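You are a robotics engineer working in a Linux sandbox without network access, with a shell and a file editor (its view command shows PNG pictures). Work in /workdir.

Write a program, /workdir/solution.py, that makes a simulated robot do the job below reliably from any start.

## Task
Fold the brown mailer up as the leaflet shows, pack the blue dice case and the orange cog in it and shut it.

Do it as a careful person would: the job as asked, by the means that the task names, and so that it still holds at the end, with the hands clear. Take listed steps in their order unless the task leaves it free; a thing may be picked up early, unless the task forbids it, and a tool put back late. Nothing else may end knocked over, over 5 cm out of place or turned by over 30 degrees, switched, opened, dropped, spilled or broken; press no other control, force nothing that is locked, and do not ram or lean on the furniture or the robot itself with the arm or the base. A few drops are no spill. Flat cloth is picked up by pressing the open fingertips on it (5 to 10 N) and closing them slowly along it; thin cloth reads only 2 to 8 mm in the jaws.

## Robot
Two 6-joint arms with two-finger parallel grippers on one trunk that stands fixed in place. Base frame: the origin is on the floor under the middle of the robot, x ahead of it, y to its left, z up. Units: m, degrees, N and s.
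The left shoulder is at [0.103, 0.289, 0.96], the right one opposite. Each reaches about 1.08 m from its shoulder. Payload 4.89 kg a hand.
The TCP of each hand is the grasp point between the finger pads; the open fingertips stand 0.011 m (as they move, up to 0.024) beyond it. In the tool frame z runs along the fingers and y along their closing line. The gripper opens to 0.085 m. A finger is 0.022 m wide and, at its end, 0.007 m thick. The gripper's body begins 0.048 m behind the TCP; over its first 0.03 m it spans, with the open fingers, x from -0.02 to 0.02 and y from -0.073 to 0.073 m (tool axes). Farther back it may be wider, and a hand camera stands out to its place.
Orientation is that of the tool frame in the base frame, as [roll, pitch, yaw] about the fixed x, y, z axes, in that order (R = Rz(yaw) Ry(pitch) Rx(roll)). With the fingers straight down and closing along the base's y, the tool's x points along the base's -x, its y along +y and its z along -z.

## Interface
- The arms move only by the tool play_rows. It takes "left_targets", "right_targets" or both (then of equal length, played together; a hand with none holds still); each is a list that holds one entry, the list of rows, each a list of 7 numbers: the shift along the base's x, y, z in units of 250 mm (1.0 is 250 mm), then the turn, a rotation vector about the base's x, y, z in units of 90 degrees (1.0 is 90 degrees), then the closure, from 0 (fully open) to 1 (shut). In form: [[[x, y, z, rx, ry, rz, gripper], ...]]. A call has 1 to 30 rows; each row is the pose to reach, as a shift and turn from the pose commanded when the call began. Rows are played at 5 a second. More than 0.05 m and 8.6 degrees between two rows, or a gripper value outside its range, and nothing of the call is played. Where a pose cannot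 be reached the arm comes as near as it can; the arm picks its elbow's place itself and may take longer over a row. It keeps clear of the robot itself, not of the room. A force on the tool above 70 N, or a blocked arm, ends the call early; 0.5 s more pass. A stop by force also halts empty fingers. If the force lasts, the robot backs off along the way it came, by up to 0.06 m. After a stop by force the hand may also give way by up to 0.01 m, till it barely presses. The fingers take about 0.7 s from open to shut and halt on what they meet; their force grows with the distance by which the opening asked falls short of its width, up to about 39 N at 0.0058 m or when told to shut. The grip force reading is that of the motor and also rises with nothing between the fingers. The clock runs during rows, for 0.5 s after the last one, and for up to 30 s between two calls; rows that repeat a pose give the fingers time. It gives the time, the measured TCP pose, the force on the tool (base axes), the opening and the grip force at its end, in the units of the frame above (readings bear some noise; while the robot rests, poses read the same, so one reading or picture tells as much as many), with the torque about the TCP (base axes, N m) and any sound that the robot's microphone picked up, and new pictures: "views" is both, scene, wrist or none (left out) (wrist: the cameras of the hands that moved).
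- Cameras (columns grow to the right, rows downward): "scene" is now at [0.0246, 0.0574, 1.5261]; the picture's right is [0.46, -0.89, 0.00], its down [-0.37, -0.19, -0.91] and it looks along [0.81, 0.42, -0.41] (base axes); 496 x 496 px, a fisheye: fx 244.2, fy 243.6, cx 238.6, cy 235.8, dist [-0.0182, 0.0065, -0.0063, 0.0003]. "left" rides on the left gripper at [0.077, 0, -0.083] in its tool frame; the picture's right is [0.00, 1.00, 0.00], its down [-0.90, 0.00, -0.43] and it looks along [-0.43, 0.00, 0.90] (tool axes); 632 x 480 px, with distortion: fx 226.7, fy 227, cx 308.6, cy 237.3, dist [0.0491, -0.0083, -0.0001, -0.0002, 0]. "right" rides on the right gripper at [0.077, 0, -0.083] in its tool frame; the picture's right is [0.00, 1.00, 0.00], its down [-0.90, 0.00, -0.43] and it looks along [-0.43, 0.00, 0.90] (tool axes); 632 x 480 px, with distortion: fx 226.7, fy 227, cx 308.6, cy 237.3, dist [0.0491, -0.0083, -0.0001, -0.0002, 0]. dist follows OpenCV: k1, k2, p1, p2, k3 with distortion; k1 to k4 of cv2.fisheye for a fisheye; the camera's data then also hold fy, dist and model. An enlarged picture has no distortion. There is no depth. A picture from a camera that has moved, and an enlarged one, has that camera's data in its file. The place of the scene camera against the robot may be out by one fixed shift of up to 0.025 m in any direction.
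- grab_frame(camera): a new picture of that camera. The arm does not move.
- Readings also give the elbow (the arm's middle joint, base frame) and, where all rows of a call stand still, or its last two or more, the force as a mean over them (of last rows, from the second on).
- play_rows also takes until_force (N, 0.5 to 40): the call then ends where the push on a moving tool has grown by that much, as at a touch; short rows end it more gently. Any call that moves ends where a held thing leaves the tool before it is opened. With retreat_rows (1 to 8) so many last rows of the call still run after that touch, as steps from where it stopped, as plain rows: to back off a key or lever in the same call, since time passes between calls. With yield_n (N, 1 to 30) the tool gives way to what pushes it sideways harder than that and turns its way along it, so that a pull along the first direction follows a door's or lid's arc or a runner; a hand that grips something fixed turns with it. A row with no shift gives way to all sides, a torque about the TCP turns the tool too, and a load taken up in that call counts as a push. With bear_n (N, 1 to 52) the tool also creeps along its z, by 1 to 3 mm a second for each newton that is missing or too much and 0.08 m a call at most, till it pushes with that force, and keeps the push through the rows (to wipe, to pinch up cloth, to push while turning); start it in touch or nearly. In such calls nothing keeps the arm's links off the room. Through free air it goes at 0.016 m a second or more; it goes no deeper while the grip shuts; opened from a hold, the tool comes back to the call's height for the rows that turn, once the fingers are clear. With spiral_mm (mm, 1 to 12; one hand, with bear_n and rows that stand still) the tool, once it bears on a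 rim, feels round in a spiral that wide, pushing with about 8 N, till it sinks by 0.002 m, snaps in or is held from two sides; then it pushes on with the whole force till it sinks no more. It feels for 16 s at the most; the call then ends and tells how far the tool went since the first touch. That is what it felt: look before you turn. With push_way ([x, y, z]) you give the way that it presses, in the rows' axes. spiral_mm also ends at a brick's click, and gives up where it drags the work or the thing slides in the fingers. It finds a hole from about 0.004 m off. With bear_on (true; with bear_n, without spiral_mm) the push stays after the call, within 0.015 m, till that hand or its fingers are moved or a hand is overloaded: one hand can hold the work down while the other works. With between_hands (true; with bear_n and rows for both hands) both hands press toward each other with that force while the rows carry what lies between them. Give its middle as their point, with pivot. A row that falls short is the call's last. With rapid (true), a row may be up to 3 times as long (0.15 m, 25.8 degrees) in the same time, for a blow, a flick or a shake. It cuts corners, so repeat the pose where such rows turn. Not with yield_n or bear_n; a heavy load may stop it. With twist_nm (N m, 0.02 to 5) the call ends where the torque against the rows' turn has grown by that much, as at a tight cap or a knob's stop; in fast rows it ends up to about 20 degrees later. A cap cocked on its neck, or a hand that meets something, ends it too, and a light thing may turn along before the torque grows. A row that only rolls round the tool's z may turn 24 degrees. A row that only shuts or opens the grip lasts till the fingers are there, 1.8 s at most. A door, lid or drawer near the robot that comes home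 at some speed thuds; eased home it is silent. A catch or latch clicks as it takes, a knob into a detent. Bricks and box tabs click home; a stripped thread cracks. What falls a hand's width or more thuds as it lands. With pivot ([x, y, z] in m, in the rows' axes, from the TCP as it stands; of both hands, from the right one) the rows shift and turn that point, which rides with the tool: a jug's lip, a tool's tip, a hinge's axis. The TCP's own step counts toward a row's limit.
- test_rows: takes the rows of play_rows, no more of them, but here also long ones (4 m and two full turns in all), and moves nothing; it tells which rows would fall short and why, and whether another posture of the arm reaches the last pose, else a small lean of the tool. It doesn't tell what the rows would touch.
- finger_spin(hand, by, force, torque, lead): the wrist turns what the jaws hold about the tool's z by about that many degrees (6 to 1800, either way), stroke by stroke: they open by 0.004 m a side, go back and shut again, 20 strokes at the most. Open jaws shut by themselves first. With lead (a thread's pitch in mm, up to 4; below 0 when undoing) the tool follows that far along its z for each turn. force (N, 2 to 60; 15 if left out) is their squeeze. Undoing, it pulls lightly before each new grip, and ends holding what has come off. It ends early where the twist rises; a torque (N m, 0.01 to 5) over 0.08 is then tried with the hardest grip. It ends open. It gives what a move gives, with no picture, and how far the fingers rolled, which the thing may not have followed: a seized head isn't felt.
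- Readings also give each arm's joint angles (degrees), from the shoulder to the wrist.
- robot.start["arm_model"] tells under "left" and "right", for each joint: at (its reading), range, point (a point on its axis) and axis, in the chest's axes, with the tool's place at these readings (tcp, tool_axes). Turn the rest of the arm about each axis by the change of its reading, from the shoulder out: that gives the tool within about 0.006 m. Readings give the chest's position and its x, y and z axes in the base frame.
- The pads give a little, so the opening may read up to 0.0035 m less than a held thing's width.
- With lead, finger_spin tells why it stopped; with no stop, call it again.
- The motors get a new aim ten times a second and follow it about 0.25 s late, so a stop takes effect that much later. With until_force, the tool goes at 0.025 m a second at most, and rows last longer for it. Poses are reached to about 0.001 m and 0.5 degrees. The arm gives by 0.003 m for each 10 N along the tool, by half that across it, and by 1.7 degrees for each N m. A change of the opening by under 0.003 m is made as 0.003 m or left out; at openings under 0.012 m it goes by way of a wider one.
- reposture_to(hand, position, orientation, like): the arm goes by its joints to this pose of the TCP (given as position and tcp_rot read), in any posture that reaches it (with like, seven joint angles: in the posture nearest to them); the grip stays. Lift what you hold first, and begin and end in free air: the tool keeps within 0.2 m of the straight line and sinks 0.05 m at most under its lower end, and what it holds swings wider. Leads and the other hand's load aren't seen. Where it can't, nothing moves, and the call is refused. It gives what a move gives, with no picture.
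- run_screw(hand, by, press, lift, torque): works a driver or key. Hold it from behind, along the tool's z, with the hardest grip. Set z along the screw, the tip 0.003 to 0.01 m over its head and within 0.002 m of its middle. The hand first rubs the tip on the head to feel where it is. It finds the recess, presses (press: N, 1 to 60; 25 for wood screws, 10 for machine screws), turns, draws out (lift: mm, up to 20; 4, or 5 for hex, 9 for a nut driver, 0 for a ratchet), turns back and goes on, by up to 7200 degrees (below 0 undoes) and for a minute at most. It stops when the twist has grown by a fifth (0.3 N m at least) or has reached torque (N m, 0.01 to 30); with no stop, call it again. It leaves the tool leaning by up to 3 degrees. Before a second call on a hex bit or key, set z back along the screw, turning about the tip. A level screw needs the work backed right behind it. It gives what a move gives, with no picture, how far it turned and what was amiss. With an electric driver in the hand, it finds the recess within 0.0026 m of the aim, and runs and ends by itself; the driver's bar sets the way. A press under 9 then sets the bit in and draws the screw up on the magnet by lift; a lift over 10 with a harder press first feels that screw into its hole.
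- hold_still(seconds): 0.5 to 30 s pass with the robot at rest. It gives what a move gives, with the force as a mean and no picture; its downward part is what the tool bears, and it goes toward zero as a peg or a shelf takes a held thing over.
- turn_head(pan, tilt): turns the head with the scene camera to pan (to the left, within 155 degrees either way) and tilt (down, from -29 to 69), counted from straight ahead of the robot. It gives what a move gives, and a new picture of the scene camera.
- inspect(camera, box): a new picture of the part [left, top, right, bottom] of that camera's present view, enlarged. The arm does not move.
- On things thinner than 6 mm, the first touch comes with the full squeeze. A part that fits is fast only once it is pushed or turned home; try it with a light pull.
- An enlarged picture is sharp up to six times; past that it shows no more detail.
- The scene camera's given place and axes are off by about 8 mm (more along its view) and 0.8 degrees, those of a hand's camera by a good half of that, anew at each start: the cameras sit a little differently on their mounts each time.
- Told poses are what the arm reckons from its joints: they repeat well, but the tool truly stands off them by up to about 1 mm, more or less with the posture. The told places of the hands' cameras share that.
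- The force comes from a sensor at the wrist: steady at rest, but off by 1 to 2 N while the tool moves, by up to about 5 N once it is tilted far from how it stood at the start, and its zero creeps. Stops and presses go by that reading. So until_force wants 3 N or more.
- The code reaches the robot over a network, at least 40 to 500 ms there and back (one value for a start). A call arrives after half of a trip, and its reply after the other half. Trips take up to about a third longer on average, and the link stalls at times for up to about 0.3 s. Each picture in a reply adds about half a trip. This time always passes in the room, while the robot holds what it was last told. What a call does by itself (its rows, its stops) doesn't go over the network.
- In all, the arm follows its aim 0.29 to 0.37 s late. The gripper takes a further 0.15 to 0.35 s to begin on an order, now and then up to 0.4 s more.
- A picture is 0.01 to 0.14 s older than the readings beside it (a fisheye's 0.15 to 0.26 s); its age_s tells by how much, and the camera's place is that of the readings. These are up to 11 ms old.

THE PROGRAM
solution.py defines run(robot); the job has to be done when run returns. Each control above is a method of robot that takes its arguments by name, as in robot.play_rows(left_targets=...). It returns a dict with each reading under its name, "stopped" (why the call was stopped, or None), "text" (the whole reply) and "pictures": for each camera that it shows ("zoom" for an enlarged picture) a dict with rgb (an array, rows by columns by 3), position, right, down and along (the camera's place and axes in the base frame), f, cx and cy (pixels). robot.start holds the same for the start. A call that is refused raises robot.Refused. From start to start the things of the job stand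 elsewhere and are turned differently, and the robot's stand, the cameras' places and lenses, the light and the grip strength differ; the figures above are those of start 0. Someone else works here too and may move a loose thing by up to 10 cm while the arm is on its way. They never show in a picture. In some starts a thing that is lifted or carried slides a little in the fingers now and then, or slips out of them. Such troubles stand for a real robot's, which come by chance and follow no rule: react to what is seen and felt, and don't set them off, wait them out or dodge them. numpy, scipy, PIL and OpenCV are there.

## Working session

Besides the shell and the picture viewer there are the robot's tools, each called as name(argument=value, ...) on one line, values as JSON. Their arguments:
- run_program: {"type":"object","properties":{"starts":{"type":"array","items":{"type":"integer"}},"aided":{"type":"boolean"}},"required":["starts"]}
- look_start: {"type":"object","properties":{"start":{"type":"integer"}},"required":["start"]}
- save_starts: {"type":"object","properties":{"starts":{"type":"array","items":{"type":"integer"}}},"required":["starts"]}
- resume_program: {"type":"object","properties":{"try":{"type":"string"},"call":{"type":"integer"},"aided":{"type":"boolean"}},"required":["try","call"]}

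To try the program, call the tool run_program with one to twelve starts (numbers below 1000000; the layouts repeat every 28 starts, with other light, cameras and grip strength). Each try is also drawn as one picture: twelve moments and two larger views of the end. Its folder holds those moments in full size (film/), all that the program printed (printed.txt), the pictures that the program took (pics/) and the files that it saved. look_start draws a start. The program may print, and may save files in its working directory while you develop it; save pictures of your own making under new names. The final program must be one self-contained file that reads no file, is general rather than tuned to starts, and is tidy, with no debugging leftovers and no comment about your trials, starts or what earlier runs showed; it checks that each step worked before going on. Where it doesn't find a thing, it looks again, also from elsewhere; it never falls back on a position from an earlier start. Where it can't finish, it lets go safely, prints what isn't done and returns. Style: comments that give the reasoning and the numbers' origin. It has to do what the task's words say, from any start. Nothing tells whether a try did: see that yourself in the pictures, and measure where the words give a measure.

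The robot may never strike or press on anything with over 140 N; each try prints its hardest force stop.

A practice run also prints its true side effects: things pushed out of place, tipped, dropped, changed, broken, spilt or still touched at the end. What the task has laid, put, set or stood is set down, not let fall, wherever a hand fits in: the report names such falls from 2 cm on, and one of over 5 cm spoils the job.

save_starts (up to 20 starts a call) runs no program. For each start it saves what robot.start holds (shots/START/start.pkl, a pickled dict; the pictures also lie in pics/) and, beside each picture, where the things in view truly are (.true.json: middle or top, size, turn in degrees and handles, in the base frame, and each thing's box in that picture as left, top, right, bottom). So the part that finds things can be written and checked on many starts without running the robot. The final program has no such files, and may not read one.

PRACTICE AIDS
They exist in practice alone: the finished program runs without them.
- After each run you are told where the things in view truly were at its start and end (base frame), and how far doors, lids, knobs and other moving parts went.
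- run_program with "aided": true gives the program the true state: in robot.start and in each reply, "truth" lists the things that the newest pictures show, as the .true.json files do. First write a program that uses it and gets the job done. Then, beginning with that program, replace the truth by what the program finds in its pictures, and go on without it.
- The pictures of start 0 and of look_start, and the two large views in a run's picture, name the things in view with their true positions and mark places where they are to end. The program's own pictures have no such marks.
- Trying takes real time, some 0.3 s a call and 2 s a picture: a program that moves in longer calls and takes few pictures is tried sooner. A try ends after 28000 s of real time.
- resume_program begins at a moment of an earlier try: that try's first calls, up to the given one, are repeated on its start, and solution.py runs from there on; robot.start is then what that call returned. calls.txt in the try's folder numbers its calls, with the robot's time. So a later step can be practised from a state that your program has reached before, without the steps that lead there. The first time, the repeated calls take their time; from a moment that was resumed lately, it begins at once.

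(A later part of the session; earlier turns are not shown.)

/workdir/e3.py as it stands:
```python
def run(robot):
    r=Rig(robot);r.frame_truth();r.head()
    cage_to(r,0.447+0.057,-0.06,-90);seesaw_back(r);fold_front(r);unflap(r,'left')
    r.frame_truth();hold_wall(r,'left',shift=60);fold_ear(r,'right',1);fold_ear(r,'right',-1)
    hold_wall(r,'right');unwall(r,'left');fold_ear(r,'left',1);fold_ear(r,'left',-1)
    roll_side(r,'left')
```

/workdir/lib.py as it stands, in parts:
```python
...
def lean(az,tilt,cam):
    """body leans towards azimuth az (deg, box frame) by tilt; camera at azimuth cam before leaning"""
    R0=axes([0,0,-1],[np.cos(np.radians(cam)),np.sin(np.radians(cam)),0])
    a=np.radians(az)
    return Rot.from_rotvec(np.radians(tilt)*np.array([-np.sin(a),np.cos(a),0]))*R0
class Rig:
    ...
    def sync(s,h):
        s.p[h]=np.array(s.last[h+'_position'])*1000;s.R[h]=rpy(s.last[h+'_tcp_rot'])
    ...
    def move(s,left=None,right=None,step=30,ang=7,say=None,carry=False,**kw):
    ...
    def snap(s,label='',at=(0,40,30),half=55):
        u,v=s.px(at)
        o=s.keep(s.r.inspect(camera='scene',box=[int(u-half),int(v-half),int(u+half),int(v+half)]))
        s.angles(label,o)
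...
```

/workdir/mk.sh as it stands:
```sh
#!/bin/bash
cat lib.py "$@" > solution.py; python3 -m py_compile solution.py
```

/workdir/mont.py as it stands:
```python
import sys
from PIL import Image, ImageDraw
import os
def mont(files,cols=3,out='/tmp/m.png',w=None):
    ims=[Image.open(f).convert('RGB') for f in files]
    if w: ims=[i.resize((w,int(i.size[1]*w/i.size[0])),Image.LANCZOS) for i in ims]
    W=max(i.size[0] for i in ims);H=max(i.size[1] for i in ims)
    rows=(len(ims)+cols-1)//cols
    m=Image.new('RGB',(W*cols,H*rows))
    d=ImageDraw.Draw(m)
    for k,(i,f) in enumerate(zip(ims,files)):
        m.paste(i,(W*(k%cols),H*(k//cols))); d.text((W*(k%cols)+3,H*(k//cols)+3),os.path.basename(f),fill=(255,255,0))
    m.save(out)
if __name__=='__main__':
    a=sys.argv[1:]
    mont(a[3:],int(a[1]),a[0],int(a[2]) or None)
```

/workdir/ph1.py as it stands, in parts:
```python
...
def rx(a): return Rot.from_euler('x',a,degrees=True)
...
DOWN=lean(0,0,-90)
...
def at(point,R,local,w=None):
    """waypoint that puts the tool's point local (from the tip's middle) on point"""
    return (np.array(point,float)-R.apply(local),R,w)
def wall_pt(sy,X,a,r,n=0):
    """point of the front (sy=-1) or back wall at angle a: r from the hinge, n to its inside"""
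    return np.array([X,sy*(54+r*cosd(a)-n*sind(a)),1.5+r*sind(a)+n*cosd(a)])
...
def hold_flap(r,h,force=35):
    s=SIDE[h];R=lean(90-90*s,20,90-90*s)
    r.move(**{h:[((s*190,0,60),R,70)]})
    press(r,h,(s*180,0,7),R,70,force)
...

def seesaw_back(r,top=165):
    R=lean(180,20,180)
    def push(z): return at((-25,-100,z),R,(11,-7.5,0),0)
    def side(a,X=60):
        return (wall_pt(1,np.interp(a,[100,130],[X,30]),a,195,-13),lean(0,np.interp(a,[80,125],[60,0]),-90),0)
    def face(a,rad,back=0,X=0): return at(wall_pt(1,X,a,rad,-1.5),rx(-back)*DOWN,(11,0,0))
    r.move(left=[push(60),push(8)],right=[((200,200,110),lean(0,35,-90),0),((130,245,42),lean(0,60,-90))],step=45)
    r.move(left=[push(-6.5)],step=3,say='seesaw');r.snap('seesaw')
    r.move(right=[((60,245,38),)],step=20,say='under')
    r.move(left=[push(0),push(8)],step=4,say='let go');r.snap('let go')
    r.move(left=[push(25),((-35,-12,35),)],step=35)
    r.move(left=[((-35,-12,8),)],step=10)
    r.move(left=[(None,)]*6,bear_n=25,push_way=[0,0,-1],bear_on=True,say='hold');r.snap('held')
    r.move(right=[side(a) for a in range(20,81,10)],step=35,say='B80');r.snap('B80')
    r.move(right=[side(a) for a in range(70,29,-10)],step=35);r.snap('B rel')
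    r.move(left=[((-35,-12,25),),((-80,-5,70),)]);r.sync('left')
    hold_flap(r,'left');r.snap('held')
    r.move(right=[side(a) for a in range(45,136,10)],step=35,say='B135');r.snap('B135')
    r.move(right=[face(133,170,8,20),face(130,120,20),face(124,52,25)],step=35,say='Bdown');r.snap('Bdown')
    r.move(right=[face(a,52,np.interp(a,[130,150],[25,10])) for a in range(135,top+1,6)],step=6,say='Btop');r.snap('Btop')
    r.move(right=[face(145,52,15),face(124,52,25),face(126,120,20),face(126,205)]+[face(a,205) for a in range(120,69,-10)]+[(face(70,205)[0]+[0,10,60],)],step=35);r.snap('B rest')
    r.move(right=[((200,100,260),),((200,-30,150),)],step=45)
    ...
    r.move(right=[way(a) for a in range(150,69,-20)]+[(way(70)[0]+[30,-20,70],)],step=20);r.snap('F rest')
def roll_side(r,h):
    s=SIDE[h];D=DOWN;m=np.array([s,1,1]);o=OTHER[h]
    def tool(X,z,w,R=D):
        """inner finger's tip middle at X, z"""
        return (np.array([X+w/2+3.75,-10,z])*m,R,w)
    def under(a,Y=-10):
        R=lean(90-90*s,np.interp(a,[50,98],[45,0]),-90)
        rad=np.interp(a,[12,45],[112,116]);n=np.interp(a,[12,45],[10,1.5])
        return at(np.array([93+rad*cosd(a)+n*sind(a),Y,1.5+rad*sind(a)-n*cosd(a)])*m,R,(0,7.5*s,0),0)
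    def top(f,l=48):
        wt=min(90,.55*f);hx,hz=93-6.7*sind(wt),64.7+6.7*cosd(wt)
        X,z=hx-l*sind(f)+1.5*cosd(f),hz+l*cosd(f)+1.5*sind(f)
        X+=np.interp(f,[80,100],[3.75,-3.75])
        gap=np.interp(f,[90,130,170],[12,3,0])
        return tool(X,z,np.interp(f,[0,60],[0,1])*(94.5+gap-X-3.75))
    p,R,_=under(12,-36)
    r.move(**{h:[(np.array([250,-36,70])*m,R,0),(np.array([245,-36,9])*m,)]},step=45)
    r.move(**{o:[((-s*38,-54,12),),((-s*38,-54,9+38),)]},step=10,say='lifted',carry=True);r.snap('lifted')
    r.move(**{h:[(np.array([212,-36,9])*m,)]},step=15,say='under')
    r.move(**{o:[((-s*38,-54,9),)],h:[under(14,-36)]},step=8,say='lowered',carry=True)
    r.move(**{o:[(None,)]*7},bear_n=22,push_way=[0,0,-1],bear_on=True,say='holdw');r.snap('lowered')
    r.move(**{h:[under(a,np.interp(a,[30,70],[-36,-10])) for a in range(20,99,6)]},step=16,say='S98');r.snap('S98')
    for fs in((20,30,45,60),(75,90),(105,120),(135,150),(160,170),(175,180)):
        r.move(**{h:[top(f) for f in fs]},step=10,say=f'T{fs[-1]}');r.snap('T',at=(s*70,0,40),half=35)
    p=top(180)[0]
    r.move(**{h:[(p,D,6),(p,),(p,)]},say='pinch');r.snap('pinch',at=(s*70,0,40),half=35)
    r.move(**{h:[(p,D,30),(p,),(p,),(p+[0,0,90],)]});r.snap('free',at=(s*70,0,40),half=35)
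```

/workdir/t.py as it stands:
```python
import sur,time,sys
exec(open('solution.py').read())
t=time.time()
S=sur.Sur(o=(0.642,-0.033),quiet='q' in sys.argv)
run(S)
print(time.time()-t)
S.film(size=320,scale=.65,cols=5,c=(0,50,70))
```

```bash
cd /workdir; python3 - <<'E'
s=open('ph1.py').read()
a=s.index('def seesaw_back');b=s.index('def roll_side')
s=s[:a]+'''def side_pt(a,X=60):
    return (wall_pt(1,np.interp(a,[100,130],[X,30]),a,195,-13),lean(0,np.interp(a,[80,125],[60,0]),-90),0)
def front_pt(a,pre=0,X=40):
    R=rx(25)*DOWN
    if a<=65: return at(wall_pt(-1,X,a,63,-1.5)+[0,pre,0],R,(-11,0,-np.interp(a,[0,65],[28,15])),0)
    return at(wall_pt(-1,X,a,50,-1.5),R,(-11,0,0),0)
def raise_walls(r):
    R=lean(180,25,180)
    def push(z): return at((-25,-100,z),R,(11,-7.5,0),0)
    r.move(left=[push(60),push(8)],right=[((200,200,110),lean(0,35,-90),0),((130,245,42),lean(0,60,-90))],step=45)
    r.move(left=[push(-6.5)],step=3,say='seesaw');r.snap('seesaw')
    r.move(right=[((60,245,38),)],step=20,say='under')
    r.move(left=[push(0),push(8)],step=4,say='let go')
    r.move(left=[push(25),((-45,2,40),)],step=35)
    r.move(left=[((-45,2,10),)],step=10)
    r.move(left=[(None,)]*6,bear_n=30,push_way=[0,0,-1],bear_on=True,say='hold');r.snap('held')
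    r.move(right=[side_pt(a) for a in range(20,81,10)],step=35,say='B80');r.snap('B80')
    r.move(right=[side_pt(a) for a in range(70,29,-10)]+[(side_pt(30)[0]+[70,0,0],),((190,150,170),lean(0,20,-90)),((150,-130,110),front_pt(0)[1]),(front_pt(0,-12)[0]+[0,0,40],),front_pt(0,-12)],step=45);r.snap('B rel')
    r.move(right=[front_pt(0,3)]+[front_pt(a,3) for a in range(5,31,5)],step=6,say='F30');r.snap('F30')
    r.move(right=[front_pt(a,max(0,(60-a)/10)) for a in range(40,121,10)],step=12,say='F120');r.snap('F120')
    r.move(right=[front_pt(a) for a in(100,80,66)]+[(front_pt(66)[0]+[20,-25,0],),((150,-130,110),)],step=25)
    r.move(left=[((-45,2,25),),((-90,-5,70),)]);r.sync('left')
def set_walls(r,top=165):
    def face(a,rad,back=0,X=0): return at(wall_pt(1,X,a,rad,-1.5),rx(-back)*DOWN,(11,0,0))
    hold_flap(r,'left');r.snap('held')
    r.move(right=[((190,150,170),lean(0,20,-90)),(side_pt(27)[0]+[70,0,0],side_pt(27)[1]),side_pt(27)]+[side_pt(a) for a in range(45,136,10)],step=40,say='B135');r.snap('B135')
    r.move(right=[face(133,170,8,20),face(130,120,20),face(124,52,25)],step=35,say='Bdown');r.snap('Bdown')
    r.move(right=[face(a,52,np.interp(a,[130,150],[25,10])) for a in range(135,top+1,6)],step=6,say='Btop');r.snap('Btop')
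    r.move(right=[face(145,52,15),face(124,52,25),face(126,120,20),face(126,205)]+[face(a,205) for a in range(120,69,-10)]+[(face(70,205)[0]+[0,10,60],)],step=35);r.snap('B rest')
    r.move(right=[((200,100,260),),((150,-130,130),front_pt(0)[1]),(front_pt(66,X=0)[0]+[0,-30,50],),(front_pt(66,X=0)[0]+[0,-25,-5],)],step=45)
    r.move(right=[front_pt(a,X=0) for a in range(70,141,10)],step=12,say='F140');r.snap('F140')
    r.move(right=[front_pt(a,X=0) for a in range(147,top+1,6)],step=6,say='Ftop');r.snap('Ftop')
    r.move(right=[front_pt(a,X=0) for a in range(150,69,-20)]+[(front_pt(70,X=0)[0]+[30,-20,70],),((190,-60,130),DOWN)],step=25);r.snap('F rest')
'''+s[b:]
open('ph1.py','w').write(s)
E
sed -i 's/seesaw_back(r);fold_front(r);/raise_walls(r);set_walls(r);/' e3.py
./mk.sh ph1.py e3.py; python3 t.py | cut -c1-210 | sed 's/np.float64//' | grep -v '^ *~ *$' | awk 'NR>5' > /tmp/o.txt; head -50 /tmp/o.txt; echo ...; tail -42 /tmp/o.txt
```

```text
  # caged  [([-0.0, 0.0, 2.0], (-90.1), 0.0)]
      ~ FW/l.pad+:3
seesaw t=13.1 | l tip [-15.0, -92.4, -0.9] F [-0.0, 0.1, 2.5] w 0.0
  # seesaw BW=-1 FW=-3 L=-1 [([-0.0, -2.0, 16.0], (-90.1), 14.3)]
      ~ FW/l.pad+:2
under t=14.4 | r tip [60.0, 245.0, 38.0] F [0.0, 0.0, 0.0] w -0.0
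      ~ FW/l.pad+:2
let go t=15.7 | l tip [-15.0, -92.5, 12.6] F [0.0, 0.0, 0.0] w 0.0
      ~ TF/r.fin+:1 floor/l.pad+:5
      ~ TF/r.fin+:2 floor/l.pad+:13 floor/l.pad-:17
hold t=19.8 | l tip [-45.3, 2.9, 7.6] F [-0.8, 2.4, 30.0] w 0.0
  # held BW=13 L=8 TF=2 [([-0.0, 1.0, 1.0], (-89.6), 0.0)]
      ~ TF/r.fin+:3 TF/r.pad+:2 floor/l.pad+:14 floor/l.pad-:17
B80 t=21.7 | r tip [60.1, 101.1, 191.1] F [0.2, 1.2, -0.6] w -0.0
  # B80 BW=74 L=9 TF=3 [([-0.0, 1.0, 1.0], (-89.6), 0.0)]
      ~ TF/r.fin+:1 TF/r.pad+:2 floor/l.pad+:14 floor/l.pad-:16
  # B rel BW=33 [([-0.0, 1.0, 1.0], (-89.6), 0.0)]
      ~ FW/r.pad+:4 FW/r.pad-:1 floor/l.pad+:15 floor/l.pad-:18
F30 t=30.7 | r tip [40.0, -108.0, 5.8] F [0.1, -2.6, -3.5] w -0.0
  # F30 BW=33 FW=30 [([-0.0, 1.0, 2.0], (-89.6), 0.1)]
      ~ FW/l.cpl-:14 FW/r.pad+:21 FW/r.pad-:4 floor/l.pad+:22 floor/l.pad-:17
F120 t=33.0 | r tip [40.9, -46.8, 44.4] F [2.5, -16.9, 9.1] w -0.2
  # F120 BW=33 FW=101 [([-1.0, 7.0, 2.0], (-86.5), 0.0)]
      ~ FW/l.cpl-:14 FW/r.pad+:9 floor/l.pad+:15 floor/l.pad-:18
      ~ floor/l.pad+:8 floor/l.pad-:10
      ~ LIW/l.pad+:18 LIW/l.pad-:20
hold t=40.7 | l tip [-180.0, 0.0, 6.4] F [0.1, 0.1, 37.8] w 70.0
  # held BW=33 FW=51 LIW=1 LWT=-1 [([-1.0, 7.0, 2.0], (-86.5), 0.0)]
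      ~ LBE/LOW:4 LFE/LOW:2 LIW/l.pad+:24 LIW/l.pad-:22 TF/r.fin+:1 TF/r.pad+:3 TF/r.pad-:3
      ~ LBE/LOW:1 LBE/floor:3 LIW/l.pad+:19 LIW/l.pad-:17 RBE/ROW:1 RBE/floor:3 TF/r.pad-:2
B135 t=47.9 | r tip [30.1, -74.3, 149.0] F [0.1, 1.0, 0.9] w 0.0
  # B135 BW=128 FW=51 LIW=1 LWT=-1 L=9 TF=3 [([-1.0, 4.0, 2.0], (-87.3), 0.1)]
      ~ BW/r.pad-:7 L/r.pad-:9 LBE/LOW:3 LBE/floor:6 LIW/l.pad+:19 LIW/l.pad-:18 RBE/ROW:3 RBE/floor:6 TF/r.pad-:3
Bdown t=49.6 | r tip [-0.0, 37.1, 42.4] F [-0.2, 2.6, 4.0] w -0.0
  # Bdown BW=126 FW=51 LIW=1 LWT=-1 [([-1.0, 4.0, 2.0], (-87.3), 0.0)]
      ~ BW/r.pad+:11 BW/r.pad-:29 LBE/LOW:22 LBE/floor:301 LIW/l.pad+:18 LIW/l.pad-:18 RBE/ROW:22 RBE/floor:301
Btop t=51.5 | r tip [0.7, 17.4, 19.9] F [1.5, 6.4, 14.1] w -0.0
  # Btop BW=160 FW=51 LBE=-84 L=1 RBE=-84 [([-1.0, 3.0, 1.0], (-87.5), 0.0)]
      ~ BW/r.pad-:11 L/r.pad-:3 LBE/floor:74 LIW/l.pad+:19 LIW/l.pad-:22 RBE/floor:74 TF/r.pad-:1
  # B rest BW=85 FW=51 LBE=-42 LIW=1 LWT=-1 RBE=-42 [([-1.0, 3.0, 2.0], (-87.6), 0.1)]
      ~ LIW/l.pad+:18 LIW/l.pad-:19
      ~ FW/r.pad+:9 LFE/LOW:9 LFE/floor:18 LIW/l.pad+:18 LIW/l.pad-:19 RFE/ROW:9 RFE/floor:18
F140 t=62.6 | r tip [-0.7, -28.4, 33.3] F [-1.6, -4.8, 8.2] w 0.1
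  # F140 BW=85 FW=133 LBE=-42 LFE=-2 LIW=1 LWT=-1 RBE=-42 RFE=-2 [([-1.0, 4.0, 2.0], (-87.3), 0.1)]
      ~ FW/r.pad+:28 FW/r.pad-:12 LFE/LOW:22 LFE/floor:238 LIW/l.pad+:18 LIW/l.pad-:19 RFE/ROW:22 RFE/floor:238
Ftop t=64.1 | r tip [-0.8, -17.9, 18.2] F [-1.7, -4.8, 18.0] w 0.1
  # Ftop BW=85 FW=155 LBE=-42 LFE=-74 LWT=-1 RBE=-42 RFE=-74 [([-1.0, 4.0, 1.0], (-87.3), 0.0)]
      ~ FW/r.pad+:12 FW/r.pad-:1 LFE/floor:60 LIW/l.pad+:24 LIW/l.pad-:20 RFE/floor:60
  # F rest BW=85 FW=82 LBE=-42 LFE=-36 RBE=-42 RFE=-36 [([-1.0, 4.0, 2.0], (-87.2), 0.0)]
      ~ LIW/l.pad+:10 LIW/l.pad-:11
...
ear180 t=133.9 | l tip [-59.8, -34.2, 33.0] F [-0.6, 2.1, 0.0] w -0.0
  # ear180 BW=85 FW=90 LBE=88 LFE=165 RBE=91 RFE=90 [([1.0, -2.0, 2.0], (-87.0), 0.1)]
      ~ FW/r.pad+:23 FW/r.pad-:29 LFE/l.fin-:2 LFE/l.pad-:3 floor/r.pad-:21
  # ear rest BW=85 FW=90 LBE=88 LFE=89 RBE=91 RFE=90 [([1.0, -2.0, 2.0], (-87.2), 0.1)]
      ~ FW/r.pad+:21 FW/r.pad-:20 floor/r.pad-:16
      ~ FW/r.pad+:22 FW/r.pad-:20 floor/r.pad-:10
lifted t=139.4 | r tip [38.0, -53.0, 38.5] F [-0.1, -0.0, -0.4] w 2.9
  # lifted BW=83 FW=73 LBE=88 LFE=89 RBE=91 RFE=90 [([0.0, -1.0, 19.0], (-87.2), 17.3)]
      ~ FW/r.pad+:19 FW/r.pad-:19 LIW/l.fin-:1 floor/r.pad-:9
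under t=140.5 | l tip [-212.2, -36.0, 8.9] F [-0.4, 0.0, -0.2] w -0.0
      ~ FW/r.pad+:21 FW/r.pad-:34 LIW/l.fin-:3 floor/r.pad-:27
lowered t=142.0 | l tip [-210.2, -35.9, 13.9] F [-2.0, 0.2, -0.7] w -0.1 | r tip [38.1, -53.8, 5.3] F [-0.1, -2.2, 12.4] w 2.9
      ~ FW/r.pad+:20 FW/r.pad-:21 LIW/l.fin-:2 floor/r.pad-:24
holdw t=143.9 | r tip [38.0, -53.8, 5.3] F [-0.0, -2.1, 22.0] w 2.9
  # lowered BW=85 FW=90 LBE=88 LFE=89 LIW=6 LOW=11 LWT=7 RBE=91 RFE=90 [([1.0, 0.0, 2.0], (-87.3), 0.1)]
      ~ FW/r.pad+:22 FW/r.pad-:33 LBE/LOW:2 LFE/LOW:3 LIW/l.fin-:2 floor/r.pad-:34
S98 t=147.2 | l tip [-86.8, -10.3, 116.8] F [-2.4, -0.2, 0.3] w -0.2
  # S98 BW=85 FW=90 LBE=90 LFE=90 LIW=10 LOW=90 LWT=11 RBE=91 RFE=90 [([1.0, -0.0, 2.0], (-87.4), 0.1)]
      ~ FW/r.pad+:21 FW/r.pad-:20 LBE/LOW:3 LFE/LOW:4 LIW/l.fin-:3 LIW/l.pad-:4 floor/r.pad-:24
T60 t=148.7 | l tip [-81.3, -10.4, 96.8] F [-0.3, -1.0, 3.1] w 50.4
  # T BW=85 FW=90 LBE=90 LFE=90 LIW=10 LOW=88 LWT=50 RBE=91 RFE=90 [([1.0, -0.0, 2.0], (-87.4), 0.1)]
      ~ FW/r.pad+:21 FW/r.pad-:20 LIW/l.pad-:3 floor/r.pad-:24
T90 t=150.0 | l tip [-75.1, -10.5, 71.5] F [-0.2, -1.5, 2.6] w 62.8
  # T BW=85 FW=90 LBE=90 LFE=90 LIW=10 LOW=88 LWT=78 RBE=91 RFE=90 [([1.0, 0.0, 2.0], (-87.4), 0.1)]
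      ~ FW/r.pad+:21 FW/r.pad-:20 LBE/LOW:1 LFE/LOW:1 LIW/l.pad-:3 floor/r.pad-:24
T120 t=151.3 | l tip [-72.0, -10.4, 46.1] F [0.2, -1.1, 3.6] w 55.2
  # T BW=85 FW=90 LBE=90 LFE=90 LIW=21 LOW=89 LWT=95 RBE=91 RFE=90 [([1.0, 0.0, 2.0], (-87.4), 0.1)]
      ~ FW/r.pad+:21 FW/r.pad-:20 LBE/LIW:2 LBE/LOW:1 LIW/l.pad-:4 LOW/l.pad+:3 floor/r.pad-:24
T150 t=152.4 | l tip [-78.3, -10.0, 26.1] F [0.6, -0.2, 3.5] w 35.2
  # T BW=85 FW=90 LBE=90 LFE=90 LIW=53 LOW=88 LWT=95 RBE=91 RFE=90 [([1.0, 0.0, 2.0], (-87.4), 0.1)]
      ~ FW/r.pad+:21 FW/r.pad-:20 LBE/LIW:0 LBE/LOW:1 LIW/l.pad-:5 LOW/l.pad+:5 floor/r.pad-:24
T170 t=153.3 | l tip [-85.4, -10.0, 19.1] F [-0.1, -0.2, 3.7] w 18.5
  # T BW=85 FW=90 LBE=90 LFE=90 LIW=75 LOW=89 LWT=95 RBE=91 RFE=90 [([1.0, 0.0, 2.0], (-87.3), 0.1)]
      ~ FW/r.pad+:21 FW/r.pad-:20 LBE/LIW:1 LBE/LOW:0 LFE/LIW:1 LIW/l.pad-:3 LOW/l.pad+:4 floor/r.pad-:22
T180 t=154.2 | l tip [-89.2, -10.1, 17.7] F [1.0, -0.3, 2.6] w 10.1
  # T BW=85 FW=90 LBE=90 LFE=90 LIW=85 LOW=89 LWT=95 RBE=91 RFE=90 [([1.0, 0.0, 2.0], (-87.3), 0.1)]
      ~ FW/r.pad+:21 FW/r.pad-:20 LBE/LIW:2 LBE/LOW:1 LFE/LIW:6 LFE/LOW:3 LIW/l.pad-:22 LOW/l.pad+:23 floor/r.pad-:22
pinch t=155.3 | l tip [-89.6, -10.1, 17.5] F [1.7, -0.2, 1.9] w 9.2
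  # pinch BW=85 FW=90 LBE=90 LFE=90 LIW=86 LOW=89 LWT=95 RBE=91 RFE=90 [([1.0, 0.0, 2.0], (-87.3), 0.1)]
      ~ FW/r.pad+:21 FW/r.pad-:19 LBE/LIW:7 LBE/LOW:3 LFE/LIW:2 LIW/l.pad-:7 LOW/l.pad+:2 floor/r.pad-:23
  # free BW=85 FW=90 LBE=88 LFE=89 LIW=43 LOW=45 LWT=48 RBE=91 RFE=90 [([1.0, 0.0, 2.0], (-87.3), 0.1)]
35.51757860183716
```

```bash
cd /workdir; python3 - <<'E'
s=open('ph1.py').read()
s=s.replace("""    R=lean(180,25,180)
    def push(z): return at((-25,-100,z),R,(11,-7.5,0),0)""","""    R=lean(180,25,-90)
    def push(z): return at((-25,-100,z),R,(-11,-7.5,0),0)""")
s=s.replace("((-45,2,40),)","((-45,12,45),)").replace("((-45,2,10),)","((-45,12,10),)").replace("((-45,2,25),)","((-45,12,25),)")
open('ph1.py','w').write(s)
E
./mk.sh ph1.py e3.py; python3 t.py | cut -c1-210 | sed 's/np.float64//' | grep -v '^ *~ *$' | awk 'NR>5' > /tmp/o.txt; head -28 /tmp/o.txt | grep -v '^ *~'; echo ...; tail -3 /tmp/o.txt
```

```text
  # caged  [([-0.0, 0.0, 2.0], (-90.1), 0.0)]
seesaw t=11.3 | l tip [-31.8, -111.0, -9.1] F [0.0, 0.1, 1.5] w -0.0
  # seesaw BW=-1 FW=-3 L=-1 [([-0.0, -3.0, 18.0], (-90.1), 17.1)]
under t=12.6 | r tip [60.0, 245.0, 38.0] F [0.0, 0.0, 0.0] w -0.0
let go t=13.9 | l tip [-31.8, -111.0, 4.8] F [0.0, 0.0, 0.0] w -0.0
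hold t=18.4 | l tip [-45.6, 12.8, 5.9] F [-1.6, 2.0, 30.0] w -0.8
  # held BW=13 L=8 TF=2 [([-0.0, 0.0, 1.0], (-89.6), 0.0)]
B80 t=20.3 | r tip [60.1, 101.1, 191.0] F [0.1, 1.2, -0.6] w -0.0
  # B80 BW=74 L=9 TF=3 [([-0.0, 0.0, 1.0], (-89.6), 0.0)]
  # B rel BW=33 [([-0.0, 0.0, 2.0], (-89.6), 0.0)]
F30 t=29.3 | r tip [40.0, -108.1, 5.8] F [0.1, -2.9, -3.2] w -0.0
  # F30 BW=33 FW=30 [([-0.0, 0.0, 2.0], (-89.6), 0.1)]
F120 t=31.6 | r tip [39.8, -42.2, 41.8] F [-0.4, -4.9, 2.3] w -0.0
  # F120 BW=33 FW=116 [([-0.0, 1.0, 2.0], (-89.4), 0.1)]
hold t=41.1 | l tip [-180.0, -0.0, 6.4] F [0.0, 0.0, 35.7] w 70.0
...
      ~ FW/r.pad+:20 FW/r.pad-:19 LBE/LIW:8 LBE/LOW:4 LFE/LIW:1 LIW/l.pad-:6 floor/r.pad-:22
  # free BW=84 FW=90 LBE=88 LFE=90 LIW=43 LOW=45 LWT=48 RBE=90 RFE=90 [([1.0, 0.0, 2.0], (-89.6), 0.1)]
36.043965101242065
```

```bash
cd /workdir; sed -i 's/R,(-11,-7.5,0),0)/R,(-11,7.5,0),0)/; s/push(-6.5)/push(-10)/' ph1.py; ./mk.sh ph1.py e3.py; python3 t.py q| cut -c1-210 | sed 's/np.float64//' | sed -n '4,10p;$p'
```

```text
seesaw t=11.5 | l tip [-18.2, -110.9, -6.2] F [-0.0, 0.1, 1.5] w -0.0
  # seesaw BW=-1 FW=-3 L=-1 [([-0.0, -2.0, 15.0], (-90.1), 13.5)]
under t=12.8 | r tip [60.0, 245.0, 38.0] F [0.0, 0.0, 0.0] w -0.0
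let go t=14.3 | l tip [-18.2, -111.0, 11.2] F [0.0, 0.0, 0.0] w -0.0
hold t=18.8 | l tip [-45.6, 12.8, 5.9] F [-1.6, 2.0, 30.0] w -0.8
  # held BW=13 L=8 TF=2 [([-0.0, 0.0, 1.0], (-89.6), 0.0)]
B80 t=20.7 | r tip [60.1, 101.1, 191.0] F [0.1, 1.2, -0.6] w -0.0
40.21859550476074
```

run_program(starts=[5], aided=true)

```text
start 5: the program ran to its end; ended at 209 s after 109 calls; force stops 0; side effects: pm box front is still touched; picture: runs/014_start5/film.png
truly, at the start (base frame, m): brown mailer middle [0.642, -0.033, 0.741], turned -90.0 degrees; blue dice case middle [0.807, -0.295, 0.749], turned -178.0 degrees; brown mailer inside top [0.646, -0.033, 0.743], turned -90.0 degrees; orange cog middle [0.825, 0.233, 0.748], turned 151.0 degrees; brown mailer right inner wall middle [0.641, -0.227, 0.741], turned to 0.0 degrees (shut 90.0, open 0.0); brown mailer right wall top middle [0.641, -0.193, 0.741], turned to 0.0 degrees (shut 90.0, open 0.0); brown mailer right back ear middle [0.726, -0.147, 0.741], turned to 0.0 degrees (shut 90.0, open 0.0); brown mailer right outer wall middle [0.641, -0.158, 0.741], turned to -0.0 degrees (shut 90.0, open 0.0); brown mailer right lid wing middle [0.811, -0.138, 0.741], turned to 0.0 degrees (shut 90.0, open 0.0); brown mailer right front ear middle [0.557, -0.146, 0.741], turned to -0.0 degrees (shut 90.0, open 0.0); brown mailer left inner wall middle [0.642, 0.161, 0.741], turned to 0.0 degrees (shut 90.0, open 0.0); brown mailer left wall top middle [0.642, 0.127, 0.741], turned to 0.0 degrees (shut 90.0, open 0.0); brown mailer left outer wall middle [0.642, 0.092, 0.741], turned to -0.0 degrees (shut 90.0, open 0.0); brown mailer left front ear middle [0.558, 0.081, 0.741], turned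 to -0.0 degrees (shut 90.0, open 0.0); brown mailer left back ear middle [0.726, 0.081, 0.741], turned to 0.0 degrees (shut 90.0, open 0.0); brown mailer back wall middle [0.727, -0.033, 0.741], turned to -0.0 degrees (shut 90.0, open 0.0)
truly, at the end (base frame, m): brown mailer middle [0.567, -0.049, 0.742], turned -86.0 degrees; blue dice case middle [0.807, -0.295, 0.749], turned -178.0 degrees; brown mailer inside top [0.571, -0.049, 0.743], turned -86.0 degrees; orange cog middle [0.825, 0.233, 0.748], turned 151.0 degrees; brown mailer front wall middle [0.513, -0.053, 0.773], turned to 89.9 degrees (shut 90.0, open 0.0); brown mailer right front ear middle [0.544, -0.141, 0.772], turned to 89.9 degrees (shut 90.0, open 0.0); brown mailer left inner wall middle [0.56, 0.054, 0.812], turned to 43.6 degrees (shut 90.0, open 0.0); brown mailer left wall top middle [0.558, 0.082, 0.794], turned to 56.3 degrees (shut 90.0, open 0.0); brown mailer left front ear middle [0.531, 0.039, 0.772], turned to 88.9 degrees (shut 90.0, open 0.0); brown mailer right outer wall middle [0.576, -0.174, 0.742], turned to 0.0 degrees (shut 90.0, open 0.0); brown mailer left outer wall middle [0.559, 0.063, 0.766], turned to 51.4 degrees (shut 90.0, open 0.0); brown mailer right wall top middle [0.579, -0.209, 0.742], turned to 0.0 degrees (shut 90.0, open 0.0); brown mailer back wall middle [0.653, -0.043, 0.742], turned to -0.1 degrees (shut 90.0, open 0.0); brown mailer right back ear middle [0.659, -0.157, 0.742], turned to 0.3 degrees (shut 90.0, open 0.0); brown mailer left back ear middle [0.643, 0.07, 0.742], turned to 1.3 degrees (shut 90.0, open 0.0); brown mailer right inner wall middle [0.581, -0.243, 0.742], turned to 0.0 degrees (shut 90.0, open 0.0)
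truly, parts that move: brown mailer right inner wall turns from 90 (shut) to 0 (open) degrees: 0 at the start, 0 to 0 on the way, 0 at the end; brown mailer right wall top turns from 90 (shut) to 0 (open) degrees: 0 at the start, 0 to 0 on the way, 0 at the end; brown mailer right back ear turns from 90 (shut) to 0 (open) degrees: 0 at the start, 0 to 0.3 on the way, 0.3 at the end; brown mailer right outer wall turns from 90 (shut) to 0 (open) degrees: -0 at the start, -0 to 0.1 on the way, 0 at the end; brown mailer right lid wing turns from 90 (shut) to 0 (open) degrees: 0 at the start, 0 to 0 on the way, 0 at the end; brown mailer right front ear turns from 90 (shut) to 0 (open) degrees: -0 at the start, -18.2 to 172 on the way, 89.9 at the end; brown mailer left inner wall turns from 90 (shut) to 0 (open) degrees: 0 at the start, 0 to 79 on the way, 43.6 at the end; brown mailer left wall top turns from 90 (shut) to 0 (open) degrees: 0 at the start, -0.4 to 99.9 on the way, 56.3 at the end
0, 2.0], -85.0, 0)]
holdw t=138.9 | r tip [38.6, -53.7, 8.4] F [2.9, -6.1, 24.0] w 2.8
ear90 t=155.1 | l tip [-101.7, 22.5, 17.9] F [0.2, 0.7, 1.0] w 0.0
  # ear90 FW=90 LFE=-8 RFE=90 [([0.0, 1.0, 2.0], -86.0, 0)]
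ear180 t=158.6 | l tip [-59.0, 39.8, 15.7] F [-1.2, 1.2, 0.9] w 0.0
  # ear180 FW=90 LFE=-8 RFE=90 [([0.0, 1.0, 2.0], -86.0, 0)]
  # ear rest FW=90 LFE=-8 RFE=90 [([0.0, 1.0, 2.0], -86.0, 0)]
ear90 t=169.7 | l tip [-101.3, -20.7, 33.2] F [-1.7, 0.1, 0.4] w 0.0
  # ear90 FW=90 LFE=91 RFE=90 [([0.0, 1.0, 2.0], -86.0, 0)]
ear180 t=172.2 | l tip [-59.3, -34.8, 33.4] F [-0.5, 1.2, -0.4] w 0.0
  # ear180 FW=90 LFE=171 RFE=90 [([0.0, 1.0, 2.0], -86.0, 0)]
  # ear rest FW=90 LFE=90 RFE=90 [([0.0, 1.0, 2.0], -86.0, 0)]
lifted t=179.6 | r tip [37.7, -54.3, 37.3] F [1.2, -0.1, -2.0] w 2.8
  # lifted FW=85 LFE=90 RFE=90 [([-1.0, -1.0, 26.0], -86.0, 5)]
under t=181.4 | l tip [-211.7, -35.5, 8.3] F [-0.3, 0.0, 1.0] w 0.0
lowered t=183.3 | l tip [-208.9, -35.5, 14.5] F [0.2, 0.9, 0.9] w 0.0 | r tip [37.8, -54.4, 7.6] F [2.8, -5.2, 21.5] w 3.2
holdw t=185.6 | r tip [37.9, -54.3, 7.6] F [2.6, -4.8, 21.4] w 3.2
  # lowered FW=90 LBE=1 LFE=90 LIW=6 LOW=12 LWT=7 RFE=90 [([0.0, 0.0, 2.0], -86.0, 0)]
S98 t=190.5 | l tip [-85.7, -9.5, 116.5] F [-0.8, -0.6, 1.0] w 0.0
  # S98 FW=90 LBE=1 LFE=90 LIW=9 LOW=90 LWT=10 RFE=90 [([0.0, 0.0, 2.0], -86.0, 0)]
T60 t=192.7 | l tip [-81.0, -9.0, 96.0] F [-0.3, 1.0, 2.4] w 50.8
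  # T FW=90 LBE=1 LFE=90 LIW=13 LOW=90 LWT=42 RFE=90 [([0.0, 0.0, 2.0], -86.0, 0)]
T90 t=194.8 | l tip [-75.2, -9.2, 70.6] F [-0.3, 1.1, 1.7] w 62.6
  # T FW=90 LBE=1 LFE=90 LIW=12 LOW=90 LWT=73 RFE=90 [([0.0, 0.0, 2.0], -86.0, 0)]
T120 t=196.8 | l tip [-71.9, -9.3, 44.8] F [-0.4, 1.7, 2.2] w 56.0
  # T FW=90 LBE=1 LFE=90 LIW=14 LOW=90 LWT=99 RFE=90 [([0.0, 0.0, 2.0], -86.0, 0)]
T150 t=198.7 | l tip [-77.9, -8.8, 25.4] F [1.0, 0.6, 2.2] w 35.3
  # T FW=90 LBE=1 LFE=90 LIW=46 LOW=90 LWT=100 RFE=90 [([0.0, 0.0, 1.0], -86.0, 0)]
T170 t=201.2 | l tip [-83.4, -9.1, 20.1] F [6.5, 0.8, 6.9] w 23.4
  # T FW=90 LBE=1 LFE=89 LIW=64 LOW=89 LWT=98 RFE=90 [([0.0, 0.0, 1.0], -86.0, 0)]
T180 t=203.0 | l tip [-84.9, -9.1, 20.3] F [12.9, -2.2, 7.2] w 21.7
  # T FW=90 LBE=1 LFE=89 LIW=77 LOW=89 LWT=88 RFE=90 [([0.0, 0.0, 1.0], -86.0, 0)]
pinch t=204.8 | l tip [-85.3, -8.6, 20.3] F [10.6, -1.7, 7.7] w 20.3
  # pinch FW=90 LBE=1 LFE=89 LIW=79 LOW=89 LWT=87 RFE=90 [([0.0, 0.0, 1.0], -86.0, 0)]
  # free FW=90 LBE=1 LFE=89 LIW=44 LOW=51 LWT=56 RFE=90 [([-1.0, 0.0, 2.0], -86.0, 0)]
```

```bash
cd /workdir; head -42 runs/014_start5/printed.txt; cd runs/014_start5/pics; ls *zoom.png | tr '\n' ' '; python3 /workdir/mont.py /tmp/m.png 4 380 $(ls *zoom.png | head -8)
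```

```text
cage t=6.1 | l tip [-145.1, -66.6, -0.8] F [-1.6, -1.2, -0.2] w 0.0 | r tip [146.0, 66.7, -0.6] F [4.3, 2.4, 2.4] w 0.0
moved t=8.6 | l tip [-145.2, -66.4, -0.6] F [-2.5, -0.6, -0.1] w 0.0 | r tip [145.5, 66.8, -0.5] F [1.7, 2.3, 2.7] w 0.0
  # caged  [([0.0, 0.0, 2.0], -90.0, 0)]
seesaw t=15.6 | l tip [-18.2, -111.1, -6.9] F [0.7, 0.1, 2.4] w 0.0
  # seesaw FW=-2 [([-0.0, -1.0, 8.0], -90.0, 9)]
under t=17.6 | r tip [59.9, 245.2, 38.2] F [0.8, 0.3, -2.9] w 0.0
let go t=19.5 | l tip [-18.3, -110.8, 11.0] F [0.8, 0.1, 1.0] w 0.0
hold t=25.1 | l tip [-44.4, 12.2, 2.4] F [-1.9, -5.9, 30.5] w 0.0
  # held FW=-2 [([-5.0, 0.0, 1.0], -87.0, 0)]
B80 t=28.7 | r tip [60.2, 101.5, 191.0] F [0.6, 0.5, -2.8] w 0.0
  # B80 FW=-2 [([-5.0, 1.0, 1.0], -87.0, 0)]
  # B rel FW=-2 [([-5.0, 1.0, 1.0], -87.0, 0)]
F30 t=39.2 | r tip [40.1, -106.4, 6.7] F [1.1, -2.6, -5.2] w 0.0
  # F30 FW=30 [([-5.0, 1.0, 1.0], -86.0, 0)]
F120 t=42.2 | r tip [39.4, -39.9, 42.6] F [-0.6, -2.1, 1.5] w 0.0
  # F120 FW=114 [([-5.0, 1.0, 1.0], -86.0, 0)]
hold t=54.8 | l tip [-179.0, 0.7, 2.6] F [3.5, -3.7, 32.2] w 77.7
  # held FW=58 [([-5.0, 1.0, 2.0], -86.0, 0)]
B135 t=64.1 | r tip [30.6, -75.4, 148.2] F [-0.2, 0.3, -0.4] w 0.0
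  # B135 FW=58 [([-5.0, 1.0, 2.0], -86.0, 0)]
Bdown t=66.5 | r tip [0.3, 35.6, 40.0] F [-0.0, -1.5, 1.3] w 0.0
  # Bdown FW=58 [([-5.0, 1.0, 2.0], -86.0, 0)]
Btop t=69.1 | r tip [0.4, 15.1, 14.8] F [0.6, -0.6, 0.2] w 0.0
  # Btop FW=58 [([-5.0, 1.0, 2.0], -86.0, 0)]
  # B rest FW=58 [([-5.0, 1.0, 2.0], -86.0, 0)]
F140 t=82.2 | r tip [0.2, -27.5, 31.9] F [1.0, -3.6, 1.9] w 0.0
  # F140 FW=136 LFE=-1 RFE=-1 [([-5.0, 1.0, 2.0], -86.0, 0)]
Ftop t=84.5 | r tip [-0.7, -19.0, 24.3] F [2.9, -12.8, 28.5] w 0.0
  # Ftop FW=147 LFE=-18 RFE=-18 [([-5.0, 3.0, 1.0], -86.0, 0)]
  # F rest FW=80 LFE=-8 RFE=-8 [([-5.0, 3.0, 2.0], -86.0, 0)]
   ! ['stopped in row 3 (left hand): the held thing left the tool; the commanded pose is now the measured one']
holdw t=100.4 | l tip [-38.1, -53.6, 8.7] F [-2.9, -4.9, 23.6] w 2.8
ear90 t=109.7 | r tip [102.4, 21.7, 17.3] F [0.9, 0.8, -3.0] w 0.0
  # ear90 FW=90 LFE=-8 RFE=-8 [([-1.0, 0.0, 2.0], -86.0, 0)]
ear180 t=113.2 | r tip [59.5, 38.7, 14.4] F [1.4, 0.3, -2.3] w 0.0
  # ear180 FW=90 LFE=-8 RFE=-8 [([0.0, 0.0, 2.0], -86.0, 0)]
  # ear rest FW=90 LFE=-8 RFE=-8 [([0.0, 0.0, 2.0], -86.0, 0)]
ear90 t=124.3 | r tip [101.9, -21.5, 32.6] F [2.3, -0.3, -1.1] w 0.0
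  # ear90 FW=90 LFE=-8 RFE=89 [([-1.0, 1.0, 2.0], -85.0, 0)]
ear180 t=126.8 | r tip [59.8, -35.9, 32.9] F [1.5, 1.4, -1.6] w 0.0
  # ear180 FW=89 LFE=-8 RFE=172 [([-1.0, 1.0, 2.0], -85.0, 0)]
  # ear rest FW=90 LFE=-8 RFE=90 [([-1.0, 1.0, 2.0], -85.0, 0)]
007_zoom.png 011_zoom.png 018_zoom.png 021_zoom.png 024_zoom.png 026_zoom.png 029_zoom.png 036_zoom.png 040_zoom.png 042_zoom.png 045_zoom.png 048_zoom.png 052_zoom.png 054_zoom.png 057_zoom.png 069_zoom.png 072_zoom.png 074_zoom.png 078_zoom.png 080_zoom.png 083_zoom.png 093_zoom.png 096_zoom.png 098_zoom.png 102_zoom.png 104_zoom.png 106_zoom.png 110_zoom.png 114_zoom.png 117_zoom.png 119_zoom.png 121_zoom.png 123_zoom.png 125_zoom.png 128_zoom.png 130_zoom.png 132_zoom.png 134_zoom.png 
```

View /tmp/m.png

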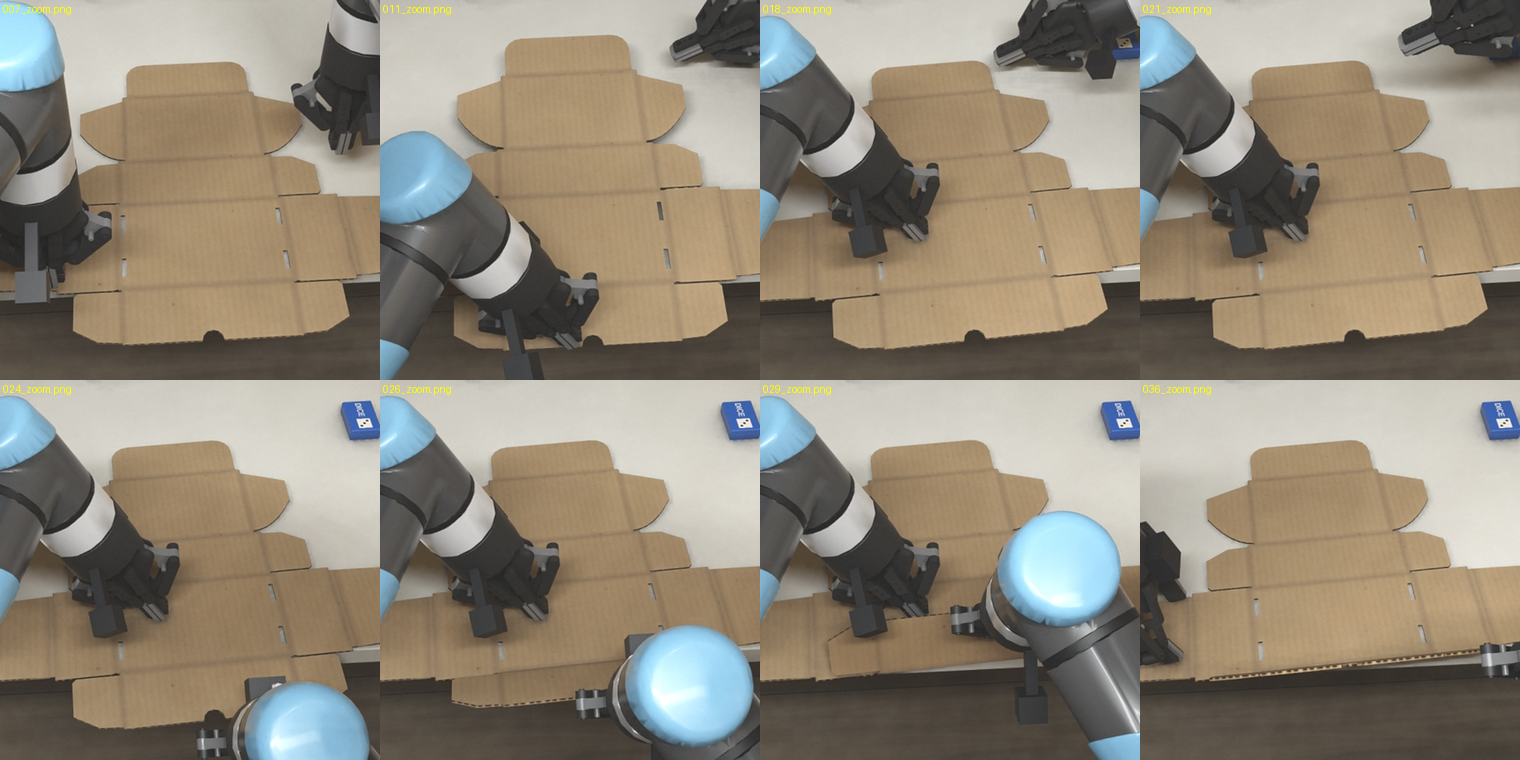

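```bash
cd /workdir/runs/014_start5; tail -22 calls.txt | cut -c1-150; cd pics; python3 /workdir/mont.py /tmp/m.png 4 380 110_zoom.png 114_zoom.png 117_zoom.png 121_zoom.png 125_zoom.png 128_zoom.png 132_zoom.png 134_zoom.png
```

```text
88 181.4 s play_rows
89 183.3 s play_rows
90 185.6 s play_rows
91 185.8 s inspect
92 190.5 s play_rows
93 190.7 s inspect
94 192.7 s play_rows
95 193.0 s inspect
96 194.8 s play_rows
97 195.0 s inspect
98 196.8 s play_rows
99 197.1 s inspect
100 198.7 s play_rows
101 198.9 s inspect
102 201.2 s play_rows
103 201.4 s inspect
104 203.0 s play_rows
105 203.2 s inspect
106 204.8 s play_rows
107 205.1 s inspect
108 208.1 s play_rows
109 208.3 s inspect
```

View /tmp/m.png

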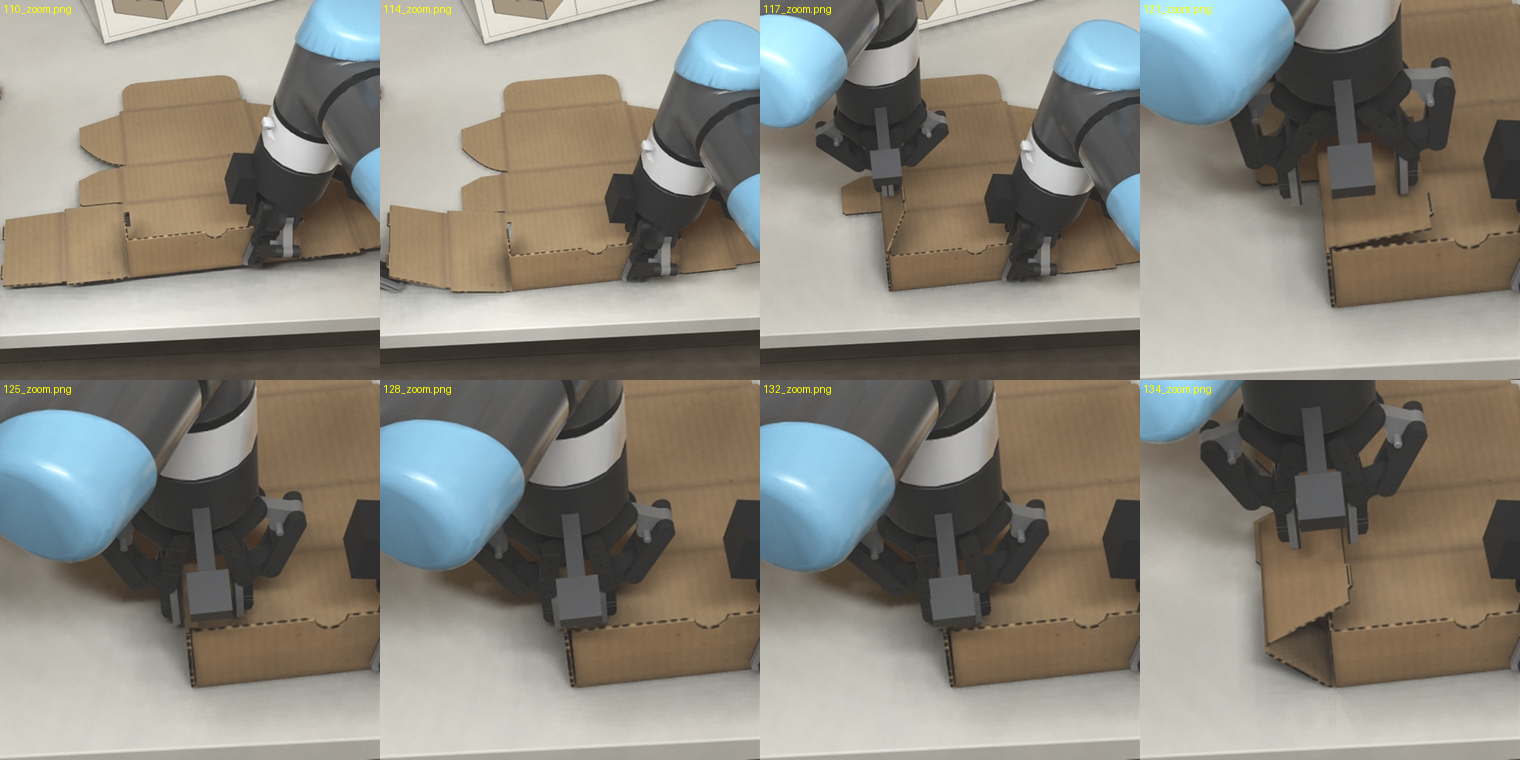

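```bash
cd /workdir/runs/014_start5/pics; python3 /workdir/mont.py /tmp/m.png 3 520 069_zoom.png 093_zoom.png 057_zoom.png 078_zoom.png 096_zoom.png 104_zoom.png
```

```text
(no output)
```

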